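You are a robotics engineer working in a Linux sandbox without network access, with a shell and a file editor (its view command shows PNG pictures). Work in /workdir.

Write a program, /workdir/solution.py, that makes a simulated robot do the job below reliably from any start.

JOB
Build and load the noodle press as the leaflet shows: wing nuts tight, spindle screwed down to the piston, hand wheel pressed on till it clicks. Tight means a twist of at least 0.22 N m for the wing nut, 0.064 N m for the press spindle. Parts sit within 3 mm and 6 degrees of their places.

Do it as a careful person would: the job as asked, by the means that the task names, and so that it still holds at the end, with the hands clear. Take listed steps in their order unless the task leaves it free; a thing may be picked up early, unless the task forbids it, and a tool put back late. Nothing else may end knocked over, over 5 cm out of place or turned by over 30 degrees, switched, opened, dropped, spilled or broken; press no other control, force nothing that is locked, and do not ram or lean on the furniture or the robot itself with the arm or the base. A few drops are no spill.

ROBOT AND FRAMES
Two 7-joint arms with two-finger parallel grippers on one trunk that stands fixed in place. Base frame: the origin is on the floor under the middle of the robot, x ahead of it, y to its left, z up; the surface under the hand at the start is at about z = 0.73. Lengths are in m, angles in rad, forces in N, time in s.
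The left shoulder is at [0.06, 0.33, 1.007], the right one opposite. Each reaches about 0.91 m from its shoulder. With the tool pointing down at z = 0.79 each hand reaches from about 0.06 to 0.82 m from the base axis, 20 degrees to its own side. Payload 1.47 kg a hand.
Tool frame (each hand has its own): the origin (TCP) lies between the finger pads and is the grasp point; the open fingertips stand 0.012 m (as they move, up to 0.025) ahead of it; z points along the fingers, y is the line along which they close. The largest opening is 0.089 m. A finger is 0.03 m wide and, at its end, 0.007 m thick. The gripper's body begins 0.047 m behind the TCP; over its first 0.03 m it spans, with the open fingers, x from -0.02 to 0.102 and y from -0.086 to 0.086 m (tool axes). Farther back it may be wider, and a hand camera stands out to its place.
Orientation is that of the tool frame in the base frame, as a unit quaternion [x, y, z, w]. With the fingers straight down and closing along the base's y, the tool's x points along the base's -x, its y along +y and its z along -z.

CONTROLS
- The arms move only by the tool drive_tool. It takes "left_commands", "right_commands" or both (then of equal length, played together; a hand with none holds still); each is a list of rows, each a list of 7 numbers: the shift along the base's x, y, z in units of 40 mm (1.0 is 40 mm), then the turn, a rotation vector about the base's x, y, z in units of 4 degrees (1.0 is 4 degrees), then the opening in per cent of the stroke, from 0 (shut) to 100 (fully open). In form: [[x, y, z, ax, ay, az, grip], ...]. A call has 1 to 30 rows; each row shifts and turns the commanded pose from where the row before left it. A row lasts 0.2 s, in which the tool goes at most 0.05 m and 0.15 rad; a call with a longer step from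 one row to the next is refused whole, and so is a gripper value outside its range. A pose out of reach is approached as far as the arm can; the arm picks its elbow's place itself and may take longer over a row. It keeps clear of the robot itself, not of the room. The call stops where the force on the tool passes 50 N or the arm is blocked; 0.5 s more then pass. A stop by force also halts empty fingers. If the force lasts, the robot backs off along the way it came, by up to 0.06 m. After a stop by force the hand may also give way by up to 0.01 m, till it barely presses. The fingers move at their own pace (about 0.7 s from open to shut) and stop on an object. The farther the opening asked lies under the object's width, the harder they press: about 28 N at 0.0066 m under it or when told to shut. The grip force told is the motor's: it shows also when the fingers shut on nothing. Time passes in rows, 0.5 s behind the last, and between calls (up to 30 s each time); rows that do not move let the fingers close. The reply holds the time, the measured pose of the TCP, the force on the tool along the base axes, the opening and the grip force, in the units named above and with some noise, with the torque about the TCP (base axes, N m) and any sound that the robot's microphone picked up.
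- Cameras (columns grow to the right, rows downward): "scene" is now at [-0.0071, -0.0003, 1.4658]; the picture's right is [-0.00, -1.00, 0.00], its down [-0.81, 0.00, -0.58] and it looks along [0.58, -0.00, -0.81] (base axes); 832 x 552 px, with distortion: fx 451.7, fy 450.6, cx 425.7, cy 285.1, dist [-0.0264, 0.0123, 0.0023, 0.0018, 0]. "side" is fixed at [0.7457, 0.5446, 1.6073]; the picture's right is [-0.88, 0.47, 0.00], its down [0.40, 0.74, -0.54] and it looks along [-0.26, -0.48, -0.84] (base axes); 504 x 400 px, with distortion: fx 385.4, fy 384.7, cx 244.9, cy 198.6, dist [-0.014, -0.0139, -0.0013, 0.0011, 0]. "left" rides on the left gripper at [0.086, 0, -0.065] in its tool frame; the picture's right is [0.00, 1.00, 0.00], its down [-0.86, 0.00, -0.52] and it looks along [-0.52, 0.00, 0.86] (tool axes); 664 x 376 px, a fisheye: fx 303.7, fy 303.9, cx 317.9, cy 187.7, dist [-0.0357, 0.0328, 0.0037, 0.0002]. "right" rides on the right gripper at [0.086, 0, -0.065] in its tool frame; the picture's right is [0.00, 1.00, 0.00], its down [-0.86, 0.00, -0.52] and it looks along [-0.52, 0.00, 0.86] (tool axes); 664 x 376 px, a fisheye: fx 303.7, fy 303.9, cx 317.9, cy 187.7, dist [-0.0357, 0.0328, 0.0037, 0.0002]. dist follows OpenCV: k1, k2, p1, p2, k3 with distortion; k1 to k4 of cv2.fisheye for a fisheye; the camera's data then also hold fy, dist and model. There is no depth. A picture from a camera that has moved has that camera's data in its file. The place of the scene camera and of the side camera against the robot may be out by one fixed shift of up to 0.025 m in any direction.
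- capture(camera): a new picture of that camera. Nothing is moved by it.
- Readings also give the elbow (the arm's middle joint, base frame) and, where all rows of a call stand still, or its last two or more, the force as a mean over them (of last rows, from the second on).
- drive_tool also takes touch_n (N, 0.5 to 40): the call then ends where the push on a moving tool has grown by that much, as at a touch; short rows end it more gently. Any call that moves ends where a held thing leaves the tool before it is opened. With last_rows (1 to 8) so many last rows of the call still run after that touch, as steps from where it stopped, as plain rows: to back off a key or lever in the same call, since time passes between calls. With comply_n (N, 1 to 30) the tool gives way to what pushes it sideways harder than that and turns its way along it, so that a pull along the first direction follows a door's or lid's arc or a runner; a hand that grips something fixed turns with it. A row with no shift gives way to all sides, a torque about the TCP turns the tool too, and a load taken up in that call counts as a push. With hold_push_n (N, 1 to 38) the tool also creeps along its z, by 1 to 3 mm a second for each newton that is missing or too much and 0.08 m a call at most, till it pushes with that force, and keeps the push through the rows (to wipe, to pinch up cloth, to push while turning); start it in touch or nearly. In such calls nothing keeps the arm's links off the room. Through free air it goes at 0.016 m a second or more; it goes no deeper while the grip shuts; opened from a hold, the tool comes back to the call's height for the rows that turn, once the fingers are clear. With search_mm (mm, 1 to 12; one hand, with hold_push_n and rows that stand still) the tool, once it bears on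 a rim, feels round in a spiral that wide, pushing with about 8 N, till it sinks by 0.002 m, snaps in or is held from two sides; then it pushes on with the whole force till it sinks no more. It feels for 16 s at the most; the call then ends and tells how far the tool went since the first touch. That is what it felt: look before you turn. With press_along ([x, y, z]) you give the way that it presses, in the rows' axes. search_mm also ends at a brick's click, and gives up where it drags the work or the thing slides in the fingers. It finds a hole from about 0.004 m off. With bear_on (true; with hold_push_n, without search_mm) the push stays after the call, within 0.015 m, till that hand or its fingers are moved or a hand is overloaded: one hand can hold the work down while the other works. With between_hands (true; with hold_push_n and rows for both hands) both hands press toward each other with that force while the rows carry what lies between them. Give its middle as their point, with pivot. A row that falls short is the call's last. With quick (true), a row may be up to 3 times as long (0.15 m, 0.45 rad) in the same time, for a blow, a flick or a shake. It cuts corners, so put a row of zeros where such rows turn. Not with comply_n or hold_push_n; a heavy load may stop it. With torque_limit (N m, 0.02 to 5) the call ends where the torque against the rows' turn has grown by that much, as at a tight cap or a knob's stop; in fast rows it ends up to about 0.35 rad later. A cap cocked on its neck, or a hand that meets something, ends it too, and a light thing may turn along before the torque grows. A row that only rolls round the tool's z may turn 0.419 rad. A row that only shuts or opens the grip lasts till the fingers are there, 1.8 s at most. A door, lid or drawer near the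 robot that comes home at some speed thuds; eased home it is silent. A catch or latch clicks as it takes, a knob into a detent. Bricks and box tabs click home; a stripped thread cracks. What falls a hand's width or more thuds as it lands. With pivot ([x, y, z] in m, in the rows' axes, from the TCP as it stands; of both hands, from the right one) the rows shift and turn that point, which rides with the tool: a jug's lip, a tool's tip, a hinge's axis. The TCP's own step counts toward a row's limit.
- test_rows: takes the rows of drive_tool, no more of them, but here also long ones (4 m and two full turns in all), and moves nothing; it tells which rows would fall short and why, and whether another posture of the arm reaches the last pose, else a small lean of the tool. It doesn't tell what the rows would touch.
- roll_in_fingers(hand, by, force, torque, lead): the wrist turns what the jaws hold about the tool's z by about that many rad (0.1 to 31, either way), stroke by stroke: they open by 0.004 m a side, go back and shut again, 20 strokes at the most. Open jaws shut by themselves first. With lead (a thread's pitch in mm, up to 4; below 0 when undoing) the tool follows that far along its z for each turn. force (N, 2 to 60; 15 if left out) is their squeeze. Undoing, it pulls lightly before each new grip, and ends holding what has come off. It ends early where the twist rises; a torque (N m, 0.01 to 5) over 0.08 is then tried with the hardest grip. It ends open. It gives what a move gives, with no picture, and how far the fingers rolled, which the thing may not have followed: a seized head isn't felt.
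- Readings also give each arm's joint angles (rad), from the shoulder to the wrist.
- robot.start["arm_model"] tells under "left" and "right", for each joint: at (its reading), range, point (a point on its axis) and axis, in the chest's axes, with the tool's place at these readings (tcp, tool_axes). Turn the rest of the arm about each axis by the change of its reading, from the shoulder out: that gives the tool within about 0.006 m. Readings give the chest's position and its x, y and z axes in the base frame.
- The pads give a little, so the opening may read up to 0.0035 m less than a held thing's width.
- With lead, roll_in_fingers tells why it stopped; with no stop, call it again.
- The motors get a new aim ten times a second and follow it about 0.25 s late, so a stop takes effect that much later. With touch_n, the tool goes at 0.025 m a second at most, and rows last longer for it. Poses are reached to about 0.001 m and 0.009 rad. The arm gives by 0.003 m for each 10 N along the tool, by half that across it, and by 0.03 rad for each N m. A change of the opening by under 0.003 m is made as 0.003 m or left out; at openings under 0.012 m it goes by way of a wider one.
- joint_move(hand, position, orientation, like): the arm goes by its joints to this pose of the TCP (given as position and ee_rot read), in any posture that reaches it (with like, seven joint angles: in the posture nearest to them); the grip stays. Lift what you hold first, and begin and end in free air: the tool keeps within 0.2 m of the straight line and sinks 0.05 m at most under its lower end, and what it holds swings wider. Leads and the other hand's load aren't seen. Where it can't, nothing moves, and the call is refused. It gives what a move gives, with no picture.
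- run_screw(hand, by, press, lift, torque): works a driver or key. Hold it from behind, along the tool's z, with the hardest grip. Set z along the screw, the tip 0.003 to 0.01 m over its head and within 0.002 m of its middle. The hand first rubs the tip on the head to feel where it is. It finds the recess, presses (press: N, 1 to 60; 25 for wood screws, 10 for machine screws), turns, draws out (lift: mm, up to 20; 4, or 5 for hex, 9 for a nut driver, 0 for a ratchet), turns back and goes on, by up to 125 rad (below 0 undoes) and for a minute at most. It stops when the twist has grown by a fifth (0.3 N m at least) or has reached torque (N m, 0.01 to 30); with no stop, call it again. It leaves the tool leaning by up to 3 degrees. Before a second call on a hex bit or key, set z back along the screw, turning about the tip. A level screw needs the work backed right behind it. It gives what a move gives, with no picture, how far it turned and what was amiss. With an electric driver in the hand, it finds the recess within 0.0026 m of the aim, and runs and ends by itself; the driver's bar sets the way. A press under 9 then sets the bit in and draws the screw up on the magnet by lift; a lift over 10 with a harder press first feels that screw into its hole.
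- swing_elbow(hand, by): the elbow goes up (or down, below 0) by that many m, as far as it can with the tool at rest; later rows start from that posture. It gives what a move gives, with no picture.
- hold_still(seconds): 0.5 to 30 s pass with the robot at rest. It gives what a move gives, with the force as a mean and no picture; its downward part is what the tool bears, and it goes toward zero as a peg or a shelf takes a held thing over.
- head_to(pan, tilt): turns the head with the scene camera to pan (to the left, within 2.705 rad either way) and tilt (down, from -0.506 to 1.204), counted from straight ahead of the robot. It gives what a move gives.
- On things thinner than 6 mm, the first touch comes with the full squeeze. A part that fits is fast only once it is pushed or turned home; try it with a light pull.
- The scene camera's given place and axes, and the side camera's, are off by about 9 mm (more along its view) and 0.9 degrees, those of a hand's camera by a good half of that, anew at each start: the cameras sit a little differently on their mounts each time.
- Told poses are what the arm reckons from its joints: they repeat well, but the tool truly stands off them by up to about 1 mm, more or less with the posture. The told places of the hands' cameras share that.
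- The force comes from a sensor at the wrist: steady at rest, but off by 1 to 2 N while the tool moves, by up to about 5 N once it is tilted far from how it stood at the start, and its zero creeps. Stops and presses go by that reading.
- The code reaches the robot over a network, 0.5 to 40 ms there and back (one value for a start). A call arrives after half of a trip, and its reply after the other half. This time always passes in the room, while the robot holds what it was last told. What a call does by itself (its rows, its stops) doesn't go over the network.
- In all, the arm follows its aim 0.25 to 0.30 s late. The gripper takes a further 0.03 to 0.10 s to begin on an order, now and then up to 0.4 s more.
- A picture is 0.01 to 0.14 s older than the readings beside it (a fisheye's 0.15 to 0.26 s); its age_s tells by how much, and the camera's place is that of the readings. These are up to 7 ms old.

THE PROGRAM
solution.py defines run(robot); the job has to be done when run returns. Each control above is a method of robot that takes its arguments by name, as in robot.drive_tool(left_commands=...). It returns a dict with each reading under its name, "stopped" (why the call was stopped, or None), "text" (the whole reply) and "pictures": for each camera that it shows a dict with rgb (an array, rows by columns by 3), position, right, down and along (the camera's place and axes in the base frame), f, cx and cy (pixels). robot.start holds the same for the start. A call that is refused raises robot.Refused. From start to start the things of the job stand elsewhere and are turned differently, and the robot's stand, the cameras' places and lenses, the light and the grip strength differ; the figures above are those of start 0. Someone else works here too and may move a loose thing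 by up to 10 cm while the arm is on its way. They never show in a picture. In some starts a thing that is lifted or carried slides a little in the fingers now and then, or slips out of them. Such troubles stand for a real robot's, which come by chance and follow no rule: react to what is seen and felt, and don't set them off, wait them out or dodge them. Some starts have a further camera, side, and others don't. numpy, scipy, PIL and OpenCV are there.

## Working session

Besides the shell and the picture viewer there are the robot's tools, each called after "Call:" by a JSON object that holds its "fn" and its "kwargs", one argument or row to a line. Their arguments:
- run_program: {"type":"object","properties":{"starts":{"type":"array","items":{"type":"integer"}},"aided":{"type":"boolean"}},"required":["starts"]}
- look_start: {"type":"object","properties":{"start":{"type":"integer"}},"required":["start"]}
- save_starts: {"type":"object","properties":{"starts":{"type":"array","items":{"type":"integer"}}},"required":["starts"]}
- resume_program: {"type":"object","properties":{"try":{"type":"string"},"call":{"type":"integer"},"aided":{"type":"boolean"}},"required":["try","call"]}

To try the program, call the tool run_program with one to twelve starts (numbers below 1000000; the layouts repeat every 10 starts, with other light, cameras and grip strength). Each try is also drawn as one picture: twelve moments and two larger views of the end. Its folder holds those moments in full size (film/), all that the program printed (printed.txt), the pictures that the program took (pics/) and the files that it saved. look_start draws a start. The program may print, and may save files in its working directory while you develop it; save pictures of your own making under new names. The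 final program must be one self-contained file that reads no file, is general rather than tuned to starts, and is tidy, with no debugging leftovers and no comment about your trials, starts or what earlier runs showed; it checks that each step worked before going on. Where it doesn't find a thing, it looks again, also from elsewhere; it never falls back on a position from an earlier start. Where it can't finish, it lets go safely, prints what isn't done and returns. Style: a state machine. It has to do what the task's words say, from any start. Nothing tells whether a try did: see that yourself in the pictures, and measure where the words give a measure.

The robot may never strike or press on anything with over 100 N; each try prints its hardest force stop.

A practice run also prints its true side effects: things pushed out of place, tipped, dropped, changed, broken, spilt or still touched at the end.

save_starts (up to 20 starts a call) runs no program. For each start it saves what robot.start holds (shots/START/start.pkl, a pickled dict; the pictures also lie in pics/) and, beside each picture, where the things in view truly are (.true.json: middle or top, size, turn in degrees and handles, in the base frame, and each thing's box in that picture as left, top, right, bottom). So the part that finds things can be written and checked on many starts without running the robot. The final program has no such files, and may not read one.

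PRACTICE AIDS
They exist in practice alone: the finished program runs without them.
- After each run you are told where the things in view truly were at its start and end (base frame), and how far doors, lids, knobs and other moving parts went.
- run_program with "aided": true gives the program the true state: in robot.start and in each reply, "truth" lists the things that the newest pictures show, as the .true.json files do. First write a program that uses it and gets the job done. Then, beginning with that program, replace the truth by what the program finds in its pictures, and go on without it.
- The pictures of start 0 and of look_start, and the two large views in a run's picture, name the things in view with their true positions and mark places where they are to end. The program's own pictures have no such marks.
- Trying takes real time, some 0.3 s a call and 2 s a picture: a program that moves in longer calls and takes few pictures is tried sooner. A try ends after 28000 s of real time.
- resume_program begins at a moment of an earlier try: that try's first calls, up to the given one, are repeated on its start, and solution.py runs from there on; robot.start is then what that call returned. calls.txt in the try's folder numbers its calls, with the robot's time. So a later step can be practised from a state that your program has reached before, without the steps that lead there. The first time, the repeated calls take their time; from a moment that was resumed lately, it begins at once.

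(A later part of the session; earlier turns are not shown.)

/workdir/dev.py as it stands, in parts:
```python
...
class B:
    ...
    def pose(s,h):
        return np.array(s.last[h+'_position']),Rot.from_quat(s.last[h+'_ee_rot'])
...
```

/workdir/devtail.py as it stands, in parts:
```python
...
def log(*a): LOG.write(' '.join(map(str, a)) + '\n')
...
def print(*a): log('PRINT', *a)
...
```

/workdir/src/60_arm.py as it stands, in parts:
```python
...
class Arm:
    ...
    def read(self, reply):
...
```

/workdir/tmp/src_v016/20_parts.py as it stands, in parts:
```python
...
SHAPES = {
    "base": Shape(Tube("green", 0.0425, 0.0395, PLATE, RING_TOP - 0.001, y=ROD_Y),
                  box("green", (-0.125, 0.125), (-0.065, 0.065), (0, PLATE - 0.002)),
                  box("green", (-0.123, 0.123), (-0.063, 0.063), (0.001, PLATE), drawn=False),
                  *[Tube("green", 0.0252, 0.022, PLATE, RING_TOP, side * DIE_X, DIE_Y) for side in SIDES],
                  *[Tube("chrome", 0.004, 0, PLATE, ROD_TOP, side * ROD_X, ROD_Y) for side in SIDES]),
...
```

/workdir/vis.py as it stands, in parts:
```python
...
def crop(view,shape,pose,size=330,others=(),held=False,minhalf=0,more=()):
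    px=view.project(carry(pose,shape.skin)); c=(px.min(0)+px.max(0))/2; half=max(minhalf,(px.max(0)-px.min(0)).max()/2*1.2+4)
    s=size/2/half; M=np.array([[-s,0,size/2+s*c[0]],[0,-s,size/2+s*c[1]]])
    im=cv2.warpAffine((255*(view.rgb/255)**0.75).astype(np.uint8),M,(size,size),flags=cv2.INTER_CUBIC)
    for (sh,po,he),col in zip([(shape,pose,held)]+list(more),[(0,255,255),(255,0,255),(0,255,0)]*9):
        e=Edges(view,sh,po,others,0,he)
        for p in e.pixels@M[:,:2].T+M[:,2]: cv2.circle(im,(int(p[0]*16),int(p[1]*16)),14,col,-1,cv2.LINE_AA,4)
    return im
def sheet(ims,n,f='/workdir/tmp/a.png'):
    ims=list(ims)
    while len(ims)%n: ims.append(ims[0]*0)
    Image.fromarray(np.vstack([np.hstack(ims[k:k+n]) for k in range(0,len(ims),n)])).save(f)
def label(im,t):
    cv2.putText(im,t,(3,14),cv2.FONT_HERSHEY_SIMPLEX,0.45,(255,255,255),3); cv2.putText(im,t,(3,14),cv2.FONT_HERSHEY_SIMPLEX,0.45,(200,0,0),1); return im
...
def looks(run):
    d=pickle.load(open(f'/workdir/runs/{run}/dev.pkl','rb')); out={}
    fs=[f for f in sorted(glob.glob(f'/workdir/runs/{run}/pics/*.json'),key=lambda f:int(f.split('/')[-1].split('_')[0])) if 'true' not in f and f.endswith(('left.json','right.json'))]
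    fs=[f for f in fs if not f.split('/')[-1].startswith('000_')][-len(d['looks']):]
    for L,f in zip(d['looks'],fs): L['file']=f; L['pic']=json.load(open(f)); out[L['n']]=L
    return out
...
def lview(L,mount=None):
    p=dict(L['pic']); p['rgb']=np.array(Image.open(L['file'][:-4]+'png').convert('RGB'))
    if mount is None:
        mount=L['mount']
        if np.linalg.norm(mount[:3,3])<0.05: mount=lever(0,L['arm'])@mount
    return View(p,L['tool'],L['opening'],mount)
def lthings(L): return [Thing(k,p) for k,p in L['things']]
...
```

```bash
cd /workdir && grep -a "heard" runs/018_start9/log.txt | sed -E 's/^ *(#[0-9]+).*heard/\1/'; sed -n '/#662 /,/#666 /p' runs/018_start9/log.txt | cut -c1-150; python3 - <<'E'
exec(open('/workdir/vis.py').read())
Ls=looks('018_start9'); ims=[]
for n in (581,593,595,613):
    L=Ls[n]; T=lthings(L); sp=[t for t in T if t.kind=='spindle'][0]; v=lview(L)
    more=[(SHAPES['wheel'],L['tool']@L['held'],True)] if L['held'] is not None else []
    ims.append(label(crop(v,sp.shape,sp.pose,340,[(s,p) for s,p,_ in more],more=more,minhalf=60),f'#{n}'))
    print(n,sp.pose[:3,3])
sheet(ims,4)
E
```

```text
#659: snap
#665: pop
#700: snap
#704: pop
#796: snap
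#802: pop
  #662 t1304  r n3  [0.5838, -0.0192, 0.9445] F [-4.14, 0.66, 25.81] T [-0.26, 0.09, 0.01] w 0.0555 25.9 q [20 28 13 -7  4] 
divert [18] wheel #662
carry [18] wheel #662
  #663 t1306  r n8  [0.581, -0.0193, 0.9453] F [7.45, 11.31, -17.93] T [-0.24, -0.37, -0.05] w 0.0555 25.4 q [21 28 13 -7  5] 
  TROUBLE the arm fell short
PRINT wheel: the arm fell short
recover [18] wheel #663
  #664 t1307  r n3  [0.581, -0.0194, 0.9453] F [7.43, 11.28, -17.99] T [-0.24, -0.33, -0.05] w 0.0555 25.7 q [21 28 13 -7  5] 
divert [18] wheel #664
carry [18] wheel #664
  #665 t1310  r n8  [0.5811, -0.0214, 0.992] F [-0.17, 1.65, -0.78] T [-0.24, -0.01, -0.01] w 0.0555 26.6 q [21 27 13 -6  4]  heard: pop
  #666 t1314  r n19  [0.3872, -0.0202, 0.7864] F [0.21, 1.81, -1.15] T [-0.24, 0.0, -0.01] w 0.0555 26.0 q [27 15 17 -8 34] 
581 [ 0.58087403 -0.02017955  0.87      ]
593 [ 0.58041353 -0.01998541  0.87      ]
595 [ 0.58041353 -0.01998541  0.87      ]
613 [ 0.58069023 -0.02132418  0.87      ]
```

View /workdir/tmp/a.png

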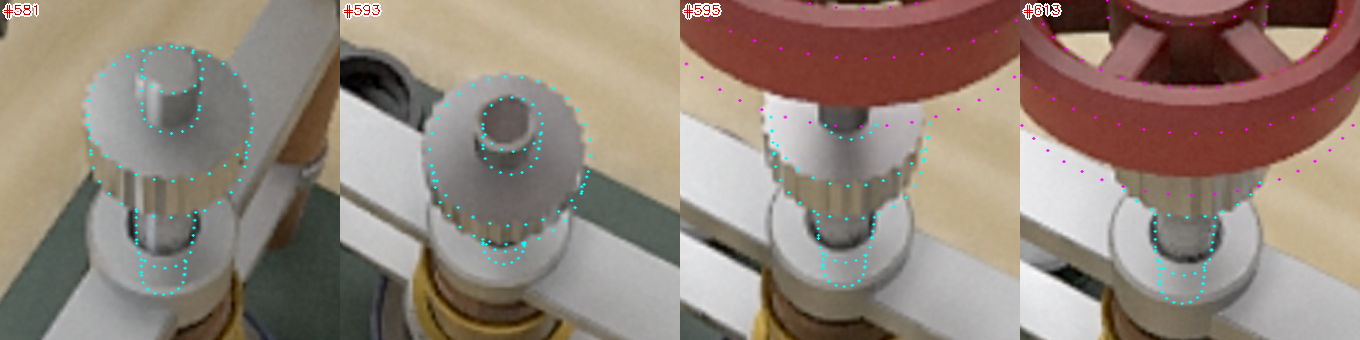

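```bash
cd /workdir && cat > pr.py <<'E'
# pr.py RUN... : cues of failed probes against the place where the part went in
import re,glob,sys,collections,numpy as np
np.set_printoptions(precision=1,suppress=True)
R=collections.defaultdict(list)
for f in [f for a in sys.argv[1:] for f in sorted(glob.glob(f'runs/{a}_start*/log.txt'))]:
    last=None; on=False
    for l in open(f):
        m=re.match(r"  #(\d+) t\d+ .*? n(\d+) (\{.*\})? \[(.*?)\] F \[(.*?)\] T \[(.*?)\] w",l)
        if l.startswith('insert'): on=True; kind=re.match(r'insert \[\d+\] (.*) #',l)[1]; free=last[1]; freeT=last[2]; P=[]
        elif l.startswith('    height') and on:
            on=False
            for pre,p,F,T in P[:-1]:
                R[kind].append((P[-1][1][:2]-p[:2],F[:2]-free[:2],F[:2]-pre[1][:2],p[:2]-pre[0][:2],p[2]-max(q[1][2] for q in P[:-1]),f[5:15]))
        elif 'TROUBLE' in l: on=False
        if m:
            cur=(np.array(eval(m[4]))*1e3,np.array(eval(m[5])),np.array(eval(m[6])))
            if on and not m[3]: pre=cur; P.append(None)
            if on and m[3]: P[-1]=(pre,*cur)
            last=cur
def cos(a,b): return a@b/(np.linalg.norm(a)*np.linalg.norm(b)+1e-9)
for k,v in R.items():
    print(k,len(v),'dist %.1f'%np.mean([np.linalg.norm(r[0]) for r in v]),'cos free %.2f pre %.2f disp %.2f'%tuple(np.mean([cos(r[0],r[i]) for r in v]) for i in (1,2,3)),'|F| %.1f'%np.mean([np.linalg.norm(r[1]) for r in v]))
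for k in ('wheel','long pillar','copper die'):
    print(k); print(' ; '.join(f'{r[0]} F{r[1]} d{r[3]} h{r[4]:.1f}' for r in R[k][:14]))
E
python3 pr.py 016 018
```

```text
black die 17 dist 1.1 cos free 0.74 pre 0.58 disp 0.02 |F| 1.0
short pillar 14 dist 1.1 cos free 0.70 pre 0.61 disp 0.17 |F| 0.5
copper die 20 dist 1.2 cos free 0.49 pre 0.62 disp 0.21 |F| 0.7
yoke 2 dist 1.0 cos free 0.64 pre 0.32 disp -0.26 |F| 0.6
long pillar 9 dist 1.0 cos free 0.63 pre 0.56 disp 0.17 |F| 1.0
wing nut 11 dist 2.1 cos free 0.42 pre 0.21 disp 0.55 |F| 0.7
bridge 4 dist 1.8 cos free 0.94 pre 0.30 disp 0.70 |F| 0.3
bowl 3 dist 1.1 cos free 0.87 pre 0.70 disp -0.53 |F| 0.9
wheel 16 dist 1.3 cos free 0.64 pre 0.60 disp 0.78 |F| 0.7
wheel
[0.1 0. ] F[0.3 0.6] d[0.7 0.6] h-0.7 ; [0.8 0.9] F[1.1 1.1] d[0.8 0.5] h0.0 ; [0.1 0.6] F[0.4 1.1] d[0.8 0.8] h-0.5 ; [ 0.7 -0.4] F[ 0.4 -0.1] d[0.8 0.2] h-0.6 ; [1.  0.6] F[ 0.8 -0. ] d[1.  0.2] h0.0 ; [0.9 0.6] F[0.5 0.1] d[ 0.5 -0.1] h-0.1 ; [ 1.1 -0.5] F[ 0.3 -0.1] d[0.6 0.2] h-1.7 ; [3.2 0.9] F[-0.3 -0.5] d[0.  0.1] h0.0 ; [ 1.3 -0.1] F[1.1 0.4] d[0.9 0.2] h-1.5 ; [1.8 0.7] F[0.5 0.3] d[0.7 0.4] h-0.9 ; [0.7 0. ] F[0.2 0.4] d[0.1 1.1] h-1.8 ; [0.5 0.9] F[0.4 0.2] d[1.  0.5] h-1.4 ; [2.4 0.7] F[-0.6 -0.3] d[0.2 0.2] h0.0 ; [1.2 1.1] F[0.  0.4] d[0.6 0.8] h-0.7
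long pillar
[-0.6  0.7] F[-0.7  0.5] d[ 0.2 -0.2] h0.0 ; [-0.8  0.3] F[-0.4  0.3] d[-0.1  0.1] h-0.3 ; [-0.7 -1. ] F[-1.   0.5] d[ 0.1 -0.1] h0.0 ; [-0.4 -0.9] F[-0.6  0.1] d[0.7 0.1] h-17.2 ; [-0.6 -0.6] F[-1.   0.2] d[-0.4  0.1] h-1.0 ; [-1.6  0.8] F[-0.4  0.1] d[0.2 0. ] h0.0 ; [-0.1  0. ] F[-0.7  0.5] d[-0.6  0.3] h-1.2 ; [-1.   0.2] F[-2.8  0.4] d[-0.6  0. ] h-0.3 ; [ 0.1 -0.9] F[-1.1 -0.1] d[-0.7 -0.5] h-1.3
copper die
[-0.5 -0.1] F[-0.7  0.2] d[-0.1  0. ] h0.0 ; [-0.3  0.4] F[-0.9 -0.3] d[0.1 0.4] h-1.1 ; [-1.  -0.2] F[-0.9 -0.4] d[-0.1  0.1] h0.0 ; [-0.9  0.3] F[ 0.3 -0.3] d[ 0.3 -0.4] h-0.8 ; [-1.5  0.3] F[ 0. -0.] d[-0.1 -0.3] h-1.4 ; [-1.4 -0.6] F[ 0.  -0.1] d[-0.3 -0.1] h0.0 ; [-1.2  0.7] F[-0.3 -0. ] d[-0.1  0. ] h-1.7 ; [-0.5  1.1] F[-0.1  0.1] d[0.5 0. ] h-1.7 ; [0.5 0. ] F[ 0.2 -0.1] d[ 0.  -0.1] h-0.4 ; [-0.6 -1.1] F[ 0.5 -0.6] d[ 0.1 -0.1] h-0.9 ; [-1.7  0.8] F[ 0.2 -0.1] d[-0.5  0. ] h-1.4 ; [-1.6 -1.3] F[ 0.4 -1.3] d[ 0.2 -1.4] h-0.9 ; [-0.2 -0.5] F[-0.6 -0.4] d[-0.2  0.2] h-1.6 ; [-0.9 -0.3] F[-1.4 -0.2] d[-0.4  0.1] h0.0
```

```bash
cd /workdir && ls && wc -l src/* && cat build.sh && cat src/00_head* src/10_geometry*
```

```text
body.py
build.sh
cal0.py
cam.py
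cr.py
d.py
dev.py
devtail.py
ed.py
ex1.py
ex2.py
ex3.py
ex4.py
ih.py
lg.py
meas0.py
meas1.py
meas2.py
meas3.py
mock.py
mont.py
ov.py
pics
pr.py
pre.py
prep.py
r1.py
runs
shots
solution.py
src
st.py
start0
t1.py
t10.py
t11.py
t12.py
t13.py
t14.py
t15.py
t16.py
t2.py
t3.py
t3b.py
t4.py
t5.py
t6.py
t7.py
t8.py
t9.py
tmp
tq.py
vis.py
   13 src/00_head.py
  236 src/10_geometry.py
  140 src/20_parts.py
  192 src/30_view.py
   66 src/40_mount.py
  240 src/50_find.py
  171 src/60_arm.py
  320 src/70_plan.py
   58 src/80_steps.py
  121 src/85_bench.py
  455 src/90_job.py
 2012 total
#!/bin/bash
# build.sh final  |  build.sh "python settings" [experiment.py]
cd /workdir
if [ "$1" = final ]; then cat src/*.py > solution.py; else
{ cat src/*.py; echo; echo "STOP=99; TMAX=9999; PRELOAD=None; SKIP=(); RESUME=None; EXPERIMENT=None; STATES='survey choose approach take carry align insert release check recover search give_up finish screw tighten press loosen wipe divert'.split()"; echo "$1"; cat devtail.py; [ -n "$2" ] && cat "$2"; } > solution.py; fi
python3 -c "import ast;ast.parse(open('solution.py').read())"
"""Builds and loads the noodle press as its leaflet shows."""

import contextlib
import functools
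import itertools
from dataclasses import dataclass, field, replace

import cv2
import numpy as np
from scipy.optimize import least_squares
from scipy.spatial import cKDTree
from scipy.spatial.transform import Rotation

# ---------------------------------------------------------------- geometry

UP = np.array([0.0, 0.0, 1.0])
SKIN_STEP = 0.004
EDGE_STEP = 0.003
GRAZE = 0.0003
RANDOM = np.random.default_rng(0)


def frame(position=(0, 0, 0), rotation=None):
    pose = np.eye(4)
    pose[:3, 3] = position
    if rotation is not None:
        pose[:3, :3] = rotation
    return pose


def turn(axes, *degrees):
    return frame(rotation=Rotation.from_euler(axes, np.squeeze(degrees), degrees=True).as_matrix())


def standing(x, y, z, yaw=0.0):
    return frame((x, y, z)) @ turn("z", yaw)


def carry(pose, points):
    return np.asarray(points) @ pose[:3, :3].T + pose[:3, 3]


def shifted(pose, shift):
    return frame(shift) @ pose


def twisted(pose, twist):
    """The pose shifted by twist[:3] and turned about its own origin by twist[3:]."""
    return frame(pose[:3, 3] + twist[:3], Rotation.from_rotvec(twist[3:]).as_matrix() @ pose[:3, :3])


def yaw_of(pose):
    """Heading of the x axis in degrees, taken from the y axis so that a lean does not disturb it."""
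    return np.degrees(np.arctan2(-pose[0, 1], pose[1, 1]))


def tilt_of(pose):
    return np.degrees(np.arccos(np.clip(pose[2, 2], -1, 1)))


def gap(a, b):
    return float(np.linalg.norm(a[:3, 3] - b[:3, 3]))


def wrapped(degrees, period=360.0):
    return (degrees + period / 2) % period - period / 2


def spaced(low, high, step):
    return np.linspace(low, high, max(2, int(np.ceil(abs(high - low) / step)) + 1))


def grid(*axes):
    return np.stack(np.meshgrid(*axes, indexing="ij"), -1).reshape(-1, len(axes))


def noise(*size):
    return RANDOM.standard_normal(size)


def segment(a, b):
    """Points inside the line from a to b, each with the line's direction."""
    a, b = np.asarray(a, float), np.asarray(b, float)
    length = np.linalg.norm(b - a)
    count = max(1, int(length / EDGE_STEP))
    along = (np.arange(count)[:, None] + 0.5) / count
    return np.hstack([a + along * (b - a), np.tile((b - a) / length, (count, 1))])


class Tube:
    """An upright cylinder with an optional bore."""

    def __init__(self, colour, outer, inner, low, high, x=0.0, y=0.0, drawn=True):
        self.colour, self.outer, self.inner, self.low, self.high = colour, outer, inner, low, high
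        self.centre, self.drawn = np.array([x, y, 0.0]), drawn

    def circle(self, radius, z, step):
        count = max(16, int(2 * np.pi * radius / step))
        angle = np.arange(count) * 2 * np.pi / count
        cos, sin = np.cos(angle), np.sin(angle)
        return np.column_stack([self.centre[0] + radius * cos, self.centre[1] + radius * sin, z + 0 * cos,
                                -sin, cos, 0 * cos])

    def edges(self):
        radii = [self.outer, self.inner] if self.inner else [self.outer]
        return np.vstack([self.circle(r, z, EDGE_STEP) for r in radii for z in (self.low, self.high)])

    def patches(self):
        """Small convex pieces that make up the solid, each by its corners."""
        rims = np.stack([self.circle(r, z, np.inf)[:, :3] for r in (self.outer, self.inner) for z in (self.low, self.high)], 1)
        return np.hstack([rims, np.roll(rims, 1, 0)])

    def outline(self, eye):
        away = eye[:2] - self.centre[:2]
        distance = np.linalg.norm(away)
        if distance < 1.5 * self.outer:
            return []
        angles = np.arctan2(away[1], away[0]) + np.arccos(self.outer / distance) * np.array([-1, 1])
        feet = [self.centre + self.outer * np.array([np.cos(a), np.sin(a), 0]) for a in angles]
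        return [segment(foot + self.low * UP, foot + self.high * UP) for foot in feet]

    def skin(self):
        walls = [(r, z) for r in (self.outer, self.inner) if r for z in spaced(self.low, self.high, SKIN_STEP)]
        ends = [(r, z) for r in spaced(self.inner, self.outer, SKIN_STEP) for z in (self.low, self.high)]
        return np.vstack([self.circle(r, z, SKIN_STEP)[:, :3] for r, z in sorted(set(walls + ends))])

    def distance(self, points):
        """How far the points are at least outside the solid; below zero inside it."""
        radius = np.linalg.norm(points[:, :2] - self.centre[:2], axis=1)
        bore = self.inner - radius if self.inner else radius - self.outer
        return np.max([radius - self.outer, bore, self.low - points[:, 2], points[:, 2] - self.high], 0)

    def blocks(self, start, ray):
        start = start - self.centre
        a = (ray[:, :2] ** 2).sum(1) + 1e-12
        b = (start[:, :2] * ray[:, :2]).sum(1)
        c = (start[:, :2] ** 2).sum(1)

        def within(radius):
            root = np.sqrt(np.maximum(b * b - a * (c - radius * radius), 0))
            return (-b - root) / a, (-b + root) / a

        ends = (np.array([[self.low + GRAZE], [self.high - GRAZE]]) - start[:, 2]) / (ray[:, 2] + 1e-12)
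        enter, leave = within(self.outer - GRAZE)
        enter = np.maximum(np.maximum(enter, ends.min(0)), 0)
        leave = np.minimum(np.minimum(leave, ends.max(0)), 1)
        if not self.inner:
            return leave > enter
        bore_in, bore_out = within(self.inner + GRAZE)
        return (leave > enter) & ((enter < bore_in) | (leave > bore_out))


class Prism:
    """A convex outline in the x-z plane, drawn out along y."""

    def __init__(self, colour, corners, y_low, y_high, drawn=True):
        self.colour, self.drawn = colour, drawn
        self.sides = (min(y_low, y_high), max(y_low, y_high))
        self.corners = np.array(corners, float)
        self.spans = list(zip(self.corners, np.roll(self.corners, -1, 0)))
        planes = [[0, -1, 0, self.sides[0]], [0, 1, 0, -self.sides[1]]]
        for a, b in self.spans:
            normal = np.array([b[1] - a[1], a[0] - b[0]]) / np.linalg.norm(b - a)
            normal *= np.sign(normal @ (a - self.corners.mean(0)))
            planes.append([normal[0], 0, normal[1], -normal @ a])
        self.planes = np.array(planes)
        self.vertices = np.array([(x, y, z) for x, z in corners for y in self.sides])

    def edges(self):
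        lines = [segment((a[0], y, a[1]), (b[0], y, b[1])) for a, b in self.spans for y in self.sides]
        return np.vstack(lines + [segment((x, self.sides[0], z), (x, self.sides[1], z)) for x, z in self.corners])

    def patches(self):
        return self.edges()[None, :, :3]

    def outline(self, eye):
        return []

    def skin(self):
        low, high = self.corners.min(0), self.corners.max(0)
        ends = grid(spaced(low[0], high[0], SKIN_STEP), self.sides, spaced(low[1], high[1], SKIN_STEP))
        rim = np.vstack([a + spaced(0, 1, SKIN_STEP / np.linalg.norm(b - a))[1:, None] * (b - a) for a, b in self.spans])
        walls = [np.insert(rim, 1, y, axis=1) for y in spaced(*self.sides, SKIN_STEP)[1:-1]]
        return np.vstack([ends[self.distance(ends) < 1e-6], *walls])

    def distance(self, points):
        return (self.planes[:, :3] @ points.T + self.planes[:, 3:]).max(0)

    def blocks(self, start, ray):
        speed = ray @ self.planes[:, :3].T + 1e-12
        cross = -(start @ self.planes[:, :3].T + self.planes[:, 3] + GRAZE) / speed
        return np.where(speed > 0, cross, 1).min(1) > np.where(speed < 0, cross, 0).max(1)


def box(colour, xs, ys, zs, drawn=True):
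    return Prism(colour, [(xs[0], zs[0]), (xs[1], zs[0]), (xs[1], zs[1]), (xs[0], zs[1])], *ys, drawn)


class Shape:
    """A rigid union of solids, with the edges that a camera can see on it and points all over its surface."""

    def __init__(self, *solids):
        self.solids = solids
        skins = [solid.skin() for solid in solids]
        skins = [skin[~self.buried(skin, solid, -1e-4)] for solid, skin in zip(solids, skins)]
        self.skin = np.vstack(skins)
        self.colours = np.concatenate([[solid.colour] * len(skin) for solid, skin in zip(solids, skins)])
        self.low, self.high = self.skin.min(0), self.skin.max(0)
        self.middle = (self.low + self.high) / 2
        self.radius = np.linalg.norm(self.skin - self.middle, axis=1).max()
        self.round = all(isinstance(solid, Tube) for solid in solids)

    def fixed_edges(self):
        return np.vstack([self.exposed(solid, solid.edges()) for solid in self.solids if solid.drawn])

    def halo(self):
        """Points in the air close around the shape."""
        points = grid(*[spaced(low - 0.007, high + 0.007, 0.003) for low, high in zip(self.low, self.high)])
        return points[self.holds(points, 0.007) & ~self.holds(points, 0.003)]

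    def buried(self, points, own, margin):
        return np.any([np.zeros(len(points), bool)] + [s.distance(points) < margin for s in self.solids if s is not own], 0)

    def exposed(self, solid, edges):
        return edges[~self.buried(edges[:, :3], solid, 1e-4)]

    def edges(self, eye):
        outlines = [self.exposed(s, line) for s in self.solids if s.drawn for line in s.outline(eye)]
        return np.vstack([self.fixed_edges, *outlines])

    def holds(self, points, margin=0.0):
        return self.buried(points, None, margin)

    def hides(self, pose, points, eye):
        """Which of the points this shape, standing at the pose, hides from the eye."""
        rays = eye - points
        to_middle = carry(pose, self.middle) - points
        along = np.clip((to_middle * rays).sum(1) / (rays * rays).sum(1), 0, 1)
        near = np.linalg.norm(to_middle - along[:, None] * rays, axis=1) < self.radius
        if near.any():
            start, ray = carry(np.linalg.inv(pose), points[near]), rays[near] @ pose[:3, :3]
            near[near] = np.any([solid.blocks(start, ray) for solid in self.solids], 0)
        return near
```

```bash
cd /workdir && cat src/90_job*
```

```text
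# ---------------------------------------------------------------- the job

# For the left hand, mirrored for the right one: x, y, heading and lean.
LOOKOUTS = [(0.40, 0.22, -160, -10), (0.45, 0.0, -160, -10), (0.62, 0.02, -170, 0), (0.66, 0.28, -150, 0),
            (0.60, 0.15, -90, 0), (0.68, 0.02, -20, -30), (0.72, 0.28, 0, -30), (0.42, 0.22, 0, -25),
            (0.55, 0.32, 80, 0), (0.60, 0.50, 80, 0)]
LOOKOUT_HEIGHT = 0.98
PARKING = (0.30, 0.50, 1.10)
OFFSETS = grid(spaced(-0.004, 0.004, 0.0004), spaced(-0.004, 0.004, 0.0004), [0.0])
PROBES = 14
WOUND_UP = 135
PATIENCE = 12


def lookouts(arm, place, rolls):
    """Tool poses from which the camera sees the place from several sides."""
    over = pointing((min(place[0], 0.74), place[1], max(LOOKOUT_HEIGHT, place[2] + 0.09)), 0)
    return [arm.drawn_in(arm.with_roll(over, roll) @ frame((0.05, 0, 0))) for roll in rolls]


def likely_near(offset, spread):
    """A weight for each of the offsets at which a part is tried on its seat."""
    return 1 / (1 + ((OFFSETS - offset)[:, :2] ** 2).sum(1) / spread ** 2) ** 2


class Job:
    """A state machine: each state is a method that returns the next one."""

    def __init__(self, robot):
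        self.robot = robot
        self.arms = [Arm(robot, "left", 1), Arm(robot, "right", -1)]
        self.bench, self.steps = Bench(), leaflet_steps()
        self.plan, self.views = None, []
        self.held, self.sighted = None, None
        self.begin_step()

    def begin_step(self):
        self.tries, self.shunned, self.turned, self.fastened = 0, [], 0.0, False

    def run(self, state=None):
        state = state or self.survey
        while state:
            try:
                state = state()
            except (Trouble, self.robot.Refused) as trouble:
                print(f"{self.step.kind}: {trouble}")
                self.tries += 1
                state = self.recover if self.tries < PATIENCE + 4 else self.give_up

    # The step at hand

    @property
    def remaining(self):
        return self.steps[len(self.bench.built):]

    @property
    def step(self):
        return (self.remaining or self.steps[-1:])[0]

    @property
    def in_hand(self):
        """The part that is held, at the pose that it has now."""
        return replace(self.plan.thing, pose=self.plan.arm.pose @ self.held)

    @property
    def way_home(self):
        """The state that completes this step once its part is in the seat."""
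        return {"wing nut": self.screw, "spindle": self.screw, "wheel": self.press, "seal": self.wipe}.get(self.step.kind, self.release)

    def sits(self, thing):
        aside, above, tilt = self.bench.offset(thing, self.step)
        return np.hypot(aside, above) < 0.003 and tilt < 5 and (self.fastened or not self.step.catch)

    def mounted(self, thing):
        """Whether the thing is on its thread or pin, so that it must not be lifted."""
        aside, above, tilt = self.bench.offset(thing, self.step)
        return thing.kind == self.step.kind and self.step.catch and aside < 0.005 and tilt < 12 and -0.006 < above < self.step.catch + 0.004

    # Moving about

    def travel(self, arm, goal):
        load = (self.plan.thing.shape, self.held) if self.held is not None and arm is self.plan.arm else None
        opening = arm.width if load else max(arm.width, arm.opening)
        arm.follow(route(arm, arm.aim, goal, self.bench.obstacles(self.plan.thing if load else None), opening, load))

    def park(self, arm):
        parking = pointing(np.multiply(PARKING, (1, arm.side, 1)), 30 * arm.side)
        if gap(arm.aim, parking) > 0.02:
            self.travel(arm, parking)
        if arm.elbow_drift > 0.35:
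            arm.raise_elbow()

    def make_room_for(self, arm):
        for other in self.arms:
            if other is not arm or arm.elbow_drift > 0.7:
                self.park(other)

    def looks_from(self, arm, tools):
        self.make_room_for(arm)
        arm.opening, views = FULL_OPENING, []
        for tool in tools:
            self.travel(arm, tool)
            views.append(arm.look())
        return views

    # Finding and planning

    def survey(self):
        """Looks the table over with both hands, learns how their cameras sit and finds every part."""
        views, bench = [], self.bench
        for arm in self.arms:
            own = self.looks_from(arm, [pointing((x, y * arm.side, LOOKOUT_HEIGHT), heading * arm.side, lean)
                                        for x, y, heading, lean in LOOKOUTS])
            correction = mount_error(own)
            arm.mount = arm.mount @ correction
            for view in own:
                view.pose = view.pose @ correction
            views += own
        bench.things = bench.things or [find_leaflet(views)]
        bench.take_stock(views, WORK_AREA)
        bench.clutter = find_clutter(views, bench.things)
        return self.choose

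    def search(self):
        """Looks from all sides at the place where the part was last."""
        thing = self.plan.thing
        arm = min(self.arms, key=lambda arm: np.linalg.norm(arm.shoulder - thing.middle))
        views = self.looks_from(arm, lookouts(arm, thing.middle, range(-125, 126, 50)))
        self.bench.take_stock(views, [(at - 0.16, at + 0.16) for at in thing.middle[:2]])
        return self.survey if thing.missing else self.choose

    def choose(self):
        """Ticks the step off if its part sits. Else plans a move: to the seat, or first to where a better grasp can be had."""
        self.plan, bench, step = None, self.bench, self.step
        if not self.remaining:
            return self.finish
        if self.tries >= PATIENCE:
            return self.give_up
        if not (bench.loose(step.kind) and bench.loose("base")):
            raise Trouble("the part is not to be seen")
        seat = bench.seat(step)
        thing = min(bench.loose(step.kind), key=lambda thing: gap(thing.pose, seat.poses[0]))
        if self.sits(thing):
            thing.pose = upright(thing, bench.place(step)[2, 3])
            bench.built.append(thing)
            self.begin_step()
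            return self.choose
        self.tries += 1
        planner = bench.planner(bench.burden(thing))
        seats = [seat] * (planner.thing is thing)
        if not self.mounted(thing):
            seats = itertools.chain(seats, [replace(seat, final=False)] * (planner.thing.kind == step.kind == "spindle"),
                                    bench.free_seats(planner.thing))
        self.plan = next(filter(None, (planner.plan(self.arms, seat, self.shunned) for seat in seats)), None)
        if not self.plan:
            raise Trouble("no grasp reaches the part")
        return self.approach

    # Taking a part

    def approach(self):
        """Brings the open hand near the part and looks whether it still stands there."""
        plan, arm = self.plan, self.plan.arm
        self.make_room_for(arm)
        arm.opening, self.views = plan.take.opening, []
        self.travel(arm, backed_off(plan.take.part @ plan.grasp.pose, HOVER))
        self.sight_part(0.005)
        return self.take

    def sight_part(self, reach):
        """Looks at the part and carries the planned grasp over to where it is seen; gives the tool's pose."""
        plan, thing, known = self.plan, self.plan.thing, self.bench.things
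        self.views.append(plan.arm.look())
        for views in (self.views[-1:], self.views) if tilt_of(thing.pose) < 1 else (self.views,):
            seen = tracked(thing, views, known, reach)
            if seen.score > 0.8 * sure(thing.kind):
                plan.take.part = seen.pose @ np.linalg.inv(thing.pose) @ plan.take.part
                thing.pose = seen.pose
                return plan.take.part @ plan.grasp.pose
        raise Trouble("the part is no longer where it was")

    def take(self):
        """Puts the fingers around the part, measures it between them and shuts them."""
        plan, arm, grasp = self.plan, self.plan.arm, self.plan.grasp
        tool = backed_off(plan.take.part @ grasp.pose, 0.007 * grasp.by_wall)
        arm.move(backed_off(tool, 0.045))
        if arm.feel(tool, 0.005):
            self.shunned.append((arm, grasp))
            raise Trouble("the hand met something on its way to the part")
        arm.follow([tool])
        tool = self.sight_part(0.003)
        if grasp.by_wall:
            arm.move(backed_off(tool, 0.006))
            arm.feel(backed_off(tool, -0.004), 0.0007, 2.5)
            if arm.pose[2, 3] > tool[2, 3] - 0.0009:
                arm.set_opening(0)
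                arm.set_opening(plan.take.opening)
                arm.feel(backed_off(tool, -0.008), 0.0007, 4.0)
        elif gap(tool, arm.pose) > 0.001:
            arm.move(tool)
        arm.set_opening(grasp.shut)
        if not arm.grips(grasp):
            raise Trouble("the fingers did not shut on the part")
        self.held = np.linalg.inv(arm.pose) @ plan.take.part
        self.held[1, 3] = np.linalg.inv(grasp.pose)[1, 3]
        if self.mounted(plan.thing):
            arm.move(standing(*plan.leave.part[:2, 3], arm.aim[2, 3], yaw_of(arm.aim)) @ turn("y", 180))
            return self.way_home
        self.sighted = self.sight_hold(arm.look(), self.held, 0.0015)
        if self.sighted.score > 0.3:
            self.held[1, 3] = self.sighted.pose[1, 3]
        return self.carry

    def sight_hold(self, view, held, reach):
        """The part in the tool's frame, as the view shows it: it may have slid between the pads or swung about their middle."""
        plan, pose, across = self.plan, view.tool @ held, view.tool[:3, 1]
        pads = carry(view.tool, (0, 0, fingertip(plan.grasp.width) - 0.006))
        freedoms = np.array([[*across, 0, 0, 0], [*UP, 0, 0, 0], [*np.cross(across, pose[:3, 3] - pads), *across]])
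        seen, score = fit(plan.thing.shape, pose, [view], freedoms, reach, held=True)
        return Thing(plan.thing.kind, np.linalg.inv(view.tool) @ seen, score)

    def check_hold(self, view):
        """Makes sure that the part is still held, and allows for what it has slid since it was last seen."""
        if not self.plan.arm.grips(self.plan.grasp):
            raise Trouble("the part has left the fingers")
        near, far = (self.sight_hold(view, self.sighted.pose, reach) for reach in (0.0015, 0.008))
        seen = far if far.score > near.score + 0.08 else near
        change = seen.pose @ np.linalg.inv(self.sighted.pose)
        if seen.score > 0.3 and np.linalg.norm(seen.skin - self.sighted.skin, axis=1).max() > 0.0025:
            self.held, self.sighted = change @ self.held, seen
            if tilt_of(change) > 8 and self.plan.seat.final:
                raise Trouble("the part has swung in the fingers")

    # Putting it in place

    def carry(self):
        """Lifts the part and brings it over its seat, looking first from the side and then from straight above."""
        plan, arm = self.plan, self.plan.arm
        lifts = np.array([shifted(arm.aim, height * UP) for height in np.arange(0.035, 0.19, 0.01)])
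        room = self.bench.obstacles(plan.thing).around(arm.aim[:3, 3]).distances(plan.thing.shape, lifts @ self.held).min(1)
        arm.move(arm.drawn_in(lifts[np.argmax(room > 0.008)]), 0.008)
        over = shifted(plan.leave.part, (plan.seat.mouth + 0.03 - plan.leave.part[2, 3]) * UP) @ np.linalg.inv(self.held)
        if plan.seat.final and plan.thing.kind in THREADS:
            over = arm.with_roll(over, WOUND_UP)
            plan.leave.part[:3, :3] = (over @ self.held)[:3, :3]
        aside = -0.03 * over[:3, 0] * (1, 1, 0) / np.linalg.norm(over[:2, 0])
        self.views = []
        for tool in [arm.drawn_in(shifted(over, aside + 0.015 * UP)), over] if plan.seat.on_press else [over]:
            self.travel(arm, tool)
            self.views.append(arm.look())
        return self.align

    def align(self):
        """Measures how the part sits in the fingers and where its seat is, with the same camera."""
        plan = self.plan
        self.check_hold(self.views[-1])
        if plan.seat.on_press:
            for view in self.views:
                view.hide(Thing(plan.thing.kind, view.tool @ self.held))
            self.bench.sight_press(self.views, self.step.receiver, self.bench.besides(plan.thing))
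            poses = self.bench.seat(self.step).poses
            plan.leave.part = poses[np.einsum("nij,ij->n", poses[:, :3, :3], plan.leave.part[:3, :3]).argmax()]
        return self.loosen if plan.grasp.by_wall and plan.seat.on_press else self.insert

    def loosen(self):
        """The seal clings to the inner finger: the outer one is opened clear of the die, and the inner one takes it in alone."""
        plan, arm = self.plan, self.plan.arm
        arm.move(shifted(plan.leave.part, (plan.seat.mouth + 0.003 - plan.leave.part[2, 3]) * UP) @ np.linalg.inv(self.held))
        width = arm.width
        arm.set_opening(width + 0.011)
        self.held[1, 3] += np.sign(self.held[1, 3]) * (arm.width - width) / 2
        plan.leave.drop = 0.0
        return self.insert

    def insert(self):
        """Lowers the part by feel; where it stands on a rim, it is tried a little to the side, the way the rim pushes it."""
        plan, arm = self.plan, self.plan.arm
        rim = plan.seat.mouth - plan.leave.part[2, 3]
        enough = plan.leave.drop + np.clip(0.6 * (rim - plan.leave.drop), 0.002, 0.005)
        belief, unloaded = likely_near(0, 0.001), arm.force
        arm.sounds, self.turned = "", 0.0
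        for probe in range(PROBES):
            seated = plan.leave.part @ np.linalg.inv(self.held)
            self.lower(shifted(seated, OFFSETS[belief.argmax()]), rim)
            reached, push = (arm.pose - seated)[:3, 3], (arm.force - unloaded)[:2]
            if reached[2] < enough or not plan.seat.on_press:
                return self.way_home if plan.seat.final else self.release
            if reached[2] < rim - 0.007:
                rim, belief = reached[2], likely_near(reached, 0.0007)
            away = (OFFSETS - reached)[:, :2]
            distance = np.linalg.norm(away, axis=1) + 1e-9
            belief *= 1 - 0.95 * np.exp(-0.5 * (distance / 0.0007) ** 2)
            belief *= np.exp(np.clip(away @ push / distance, -1.5, 1.5))
            if probe % 4 == 3 and not plan.grasp.by_wall:
                self.check_hold(arm.look())
        arm.move(shifted(arm.aim, 0.02 * UP), 0.005)
        raise Trouble("the part does not go into its seat")

    def lower(self, seated, rim):
        """Goes down from just over the rim till something is felt, slowly at both ends of the way."""
        arm, last = self.plan.arm, self.plan.leave.drop or -0.003
        level = max(rim, last) + 0.004
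        arm.move(shifted(seated, level * UP))
        for height, step, push in ((max(rim - 0.026, last), 0.001, 3.5), (last + 0.007, 0.004, 6.0), (last, 0.001, 5.0)):
            if height < level and arm.feel(shifted(seated, height * UP), step, push):
                break
            level = min(level, height)

    def screw(self):
        """Turns the part down its thread stroke by stroke, with a light push, till it bears."""
        arm, thread = self.plan.arm, THREADS[self.step.kind]
        while self.turned < 2 * thread.whole:
            if arm.wrist_roll < 45 - WOUND_UP:
                self.regrip(thread)
            before = arm.wrist_roll
            stopped = arm.roll(before + WOUND_UP, thread.pace, 0.0015, torque_limit=thread.bearing)
            self.turned += before - arm.wrist_roll
            if stopped and self.turned < 0.6 * thread.whole:
                raise Trouble("the thread binds before the part is down")
            if stopped:
                return self.tighten
        raise Trouble("the thread does not take")

    def regrip(self, thread):
        """Opens, turns back by a stroke and shuts again, at the height from which the part is driven home."""
        arm, grasp = self.plan.arm, self.plan.grasp
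        height = self.bench.place(self.step)[2, 3] + thread.tips + fingertip(grasp.width)
        arm.set_opening(thread.clear)
        arm.roll(-thread.stroke, 22, arm.aim[2, 3] - height)
        arm.set_opening(0)
        if not arm.grips(grasp):
            raise Trouble("the part is not on its thread")

    def tighten(self):
        """Twists on in small steps till the wrist feels the twist that is wanted."""
        plan, arm, thread = self.plan, self.plan.arm, THREADS[self.step.kind]
        arm.set_opening(thread.clear)
        slack = arm.resting_twist()
        arm.set_opening(0)
        if arm.wrist_roll < 30 - WOUND_UP:
            self.regrip(thread)
        for _ in range(20):
            arm.roll(2.5, 2.5)
            if arm.torque[2] - slack > thread.tight and arm.resting_twist() - slack > 0.85 * thread.tight:
                self.fastened, plan.leave.opening = True, thread.clear
                return self.release
        self.tries += 1
        return self.screw if self.tries < PATIENCE else self.recover

    def press(self):
        """Presses the wheel onto the spindle's pin till it clicks."""
        arm = self.plan.arm
        for push in (22, 28, 34):
            if "click" not in arm.sounds:
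                arm.feel(shifted(arm.aim, -0.036 * UP), 0.002, push)
        if "click" not in arm.sounds:
            raise Trouble("the wheel does not click")
        self.fastened = True
        return self.release

    def wipe(self):
        """Wipes the seal off the inner finger against the die's wall, till it is seen to lie in the die."""
        plan, arm, thing = self.plan, self.plan.arm, self.plan.thing
        seated, opening = arm.aim, arm.opening
        thing.pose, self.held = self.bench.place(self.step), None
        for spread in (0.022, 0.025, 0.028):
            arm.set_opening(opening)
            if gap(arm.aim, seated) > 0.01:
                arm.move(backed_off(seated, 0.03))
                arm.feel(seated, 0.001)
            arm.set_opening(opening + spread)
            arm.set_opening(opening + 0.011)
            arm.move(backed_off(seated, 0.05), 0.008)
            if lines(thing, self.bench.named(self.step.receiver), arm.look()):
                return self.choose
        raise Trouble("the seal does not stay in the die")

    def release(self):
        """Lets go and draws the hand back."""
        plan, arm, thing = self.plan, self.plan.arm, self.plan.thing
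        thing.pose = self.in_hand.pose
        if tilt_of(plan.leave.part) < 1:
            thing.pose = upright(thing, plan.leave.part[2, 3] - self.fastened * self.step.catch)
        arm.set_opening(plan.leave.opening)
        self.held = None
        arm.move(backed_off(arm.aim, 0.05), 0.008)
        return self.check

    def check(self):
        """Looks whether the part stands where it was left; in doubt, from other sides too."""
        plan, arm, thing = self.plan, self.plan.arm, self.plan.thing
        views, slips = [arm.look()], range(0, 41, 10) if thing.kind == "wing nut" else [0]
        for tool in [*lookouts(arm, thing.middle, np.clip(arm.wrist_roll + np.array([0, -70, 70]), -140, 140)), None]:
            seen = max((tracked(replace(thing, pose=thing.pose @ turn("z", slip)), views, self.bench.things, 0.003)
                        for slip in slips), key=lambda fit: fit.score)
            if seen.score > sure(thing.kind) and (not plan.seat.final or self.sits(seen)):
                thing.pose = seen.pose
                return self.choose
            if tool is None:
                raise Trouble("the part is not seen where it was left")
            views += self.looks_from(arm, [tool])

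    # When something has gone wrong, and at the end

    def recover(self):
        """Sets down what the hand still holds, or draws the empty hand back to look for the part."""
        if not self.plan:
            return self.survey if self.tries < PATIENCE else self.give_up
        plan, arm, thing = self.plan, self.plan.arm, self.plan.thing
        if self.held is not None:
            thing.pose = self.in_hand.pose
            arm.set_opening(plan.grasp.shut)
            if plan.grasp.by_wall and arm.grips(plan.grasp):
                self.held[1, 3] = self.sighted.pose[1, 3]
                return self.carry
            if arm.grips(plan.grasp) and not self.mounted(thing):
                return self.divert
            if not self.mounted(thing):
                thing.pose = upright(thing, TABLE)
            self.held = None
        arm.set_opening(max(plan.take.opening, arm.opening))
        arm.move(arm.drawn_in(backed_off(arm.aim, 0.05)), 0.008)
        return self.search

    def divert(self):
        """Finds a free spot for the held part, from where it can be taken anew."""
        plan = self.plan
        planner, grasp = self.bench.planner(plan.thing), replace(plan.grasp, pose=np.linalg.inv(self.held))
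        for seat in self.bench.free_seats(plan.thing):
            leave = planner.leaving(plan.arm, grasp, seat, planner.others.around(seat.poses[0, :3, 3]), 7.0)
            if leave.part is not None:
                plan.seat, plan.leave = seat, leave
                return self.carry
        raise Trouble("there is no spot to set the part down")

    def give_up(self):
        """Lowers what is still held till it touches, lets go of it and tells what is left."""
        print("Not done:", ", ".join(step.kind for step in self.remaining))
        with contextlib.suppress(Trouble, self.robot.Refused):
            if self.held is not None:
                arm = self.plan.arm
                arm.feel(shifted(arm.aim, (TABLE - arm.aim[2, 3]) * UP), 0.003)
                arm.set_opening(arm.width + 0.02)
                self.held = None
                arm.move(backed_off(arm.aim, 0.05), 0.008)
        return self.finish

    def finish(self):
        for arm in self.arms:
            with contextlib.suppress(Trouble, self.robot.Refused):
                self.park(arm)


def run(robot):
    Job(robot).run()
```

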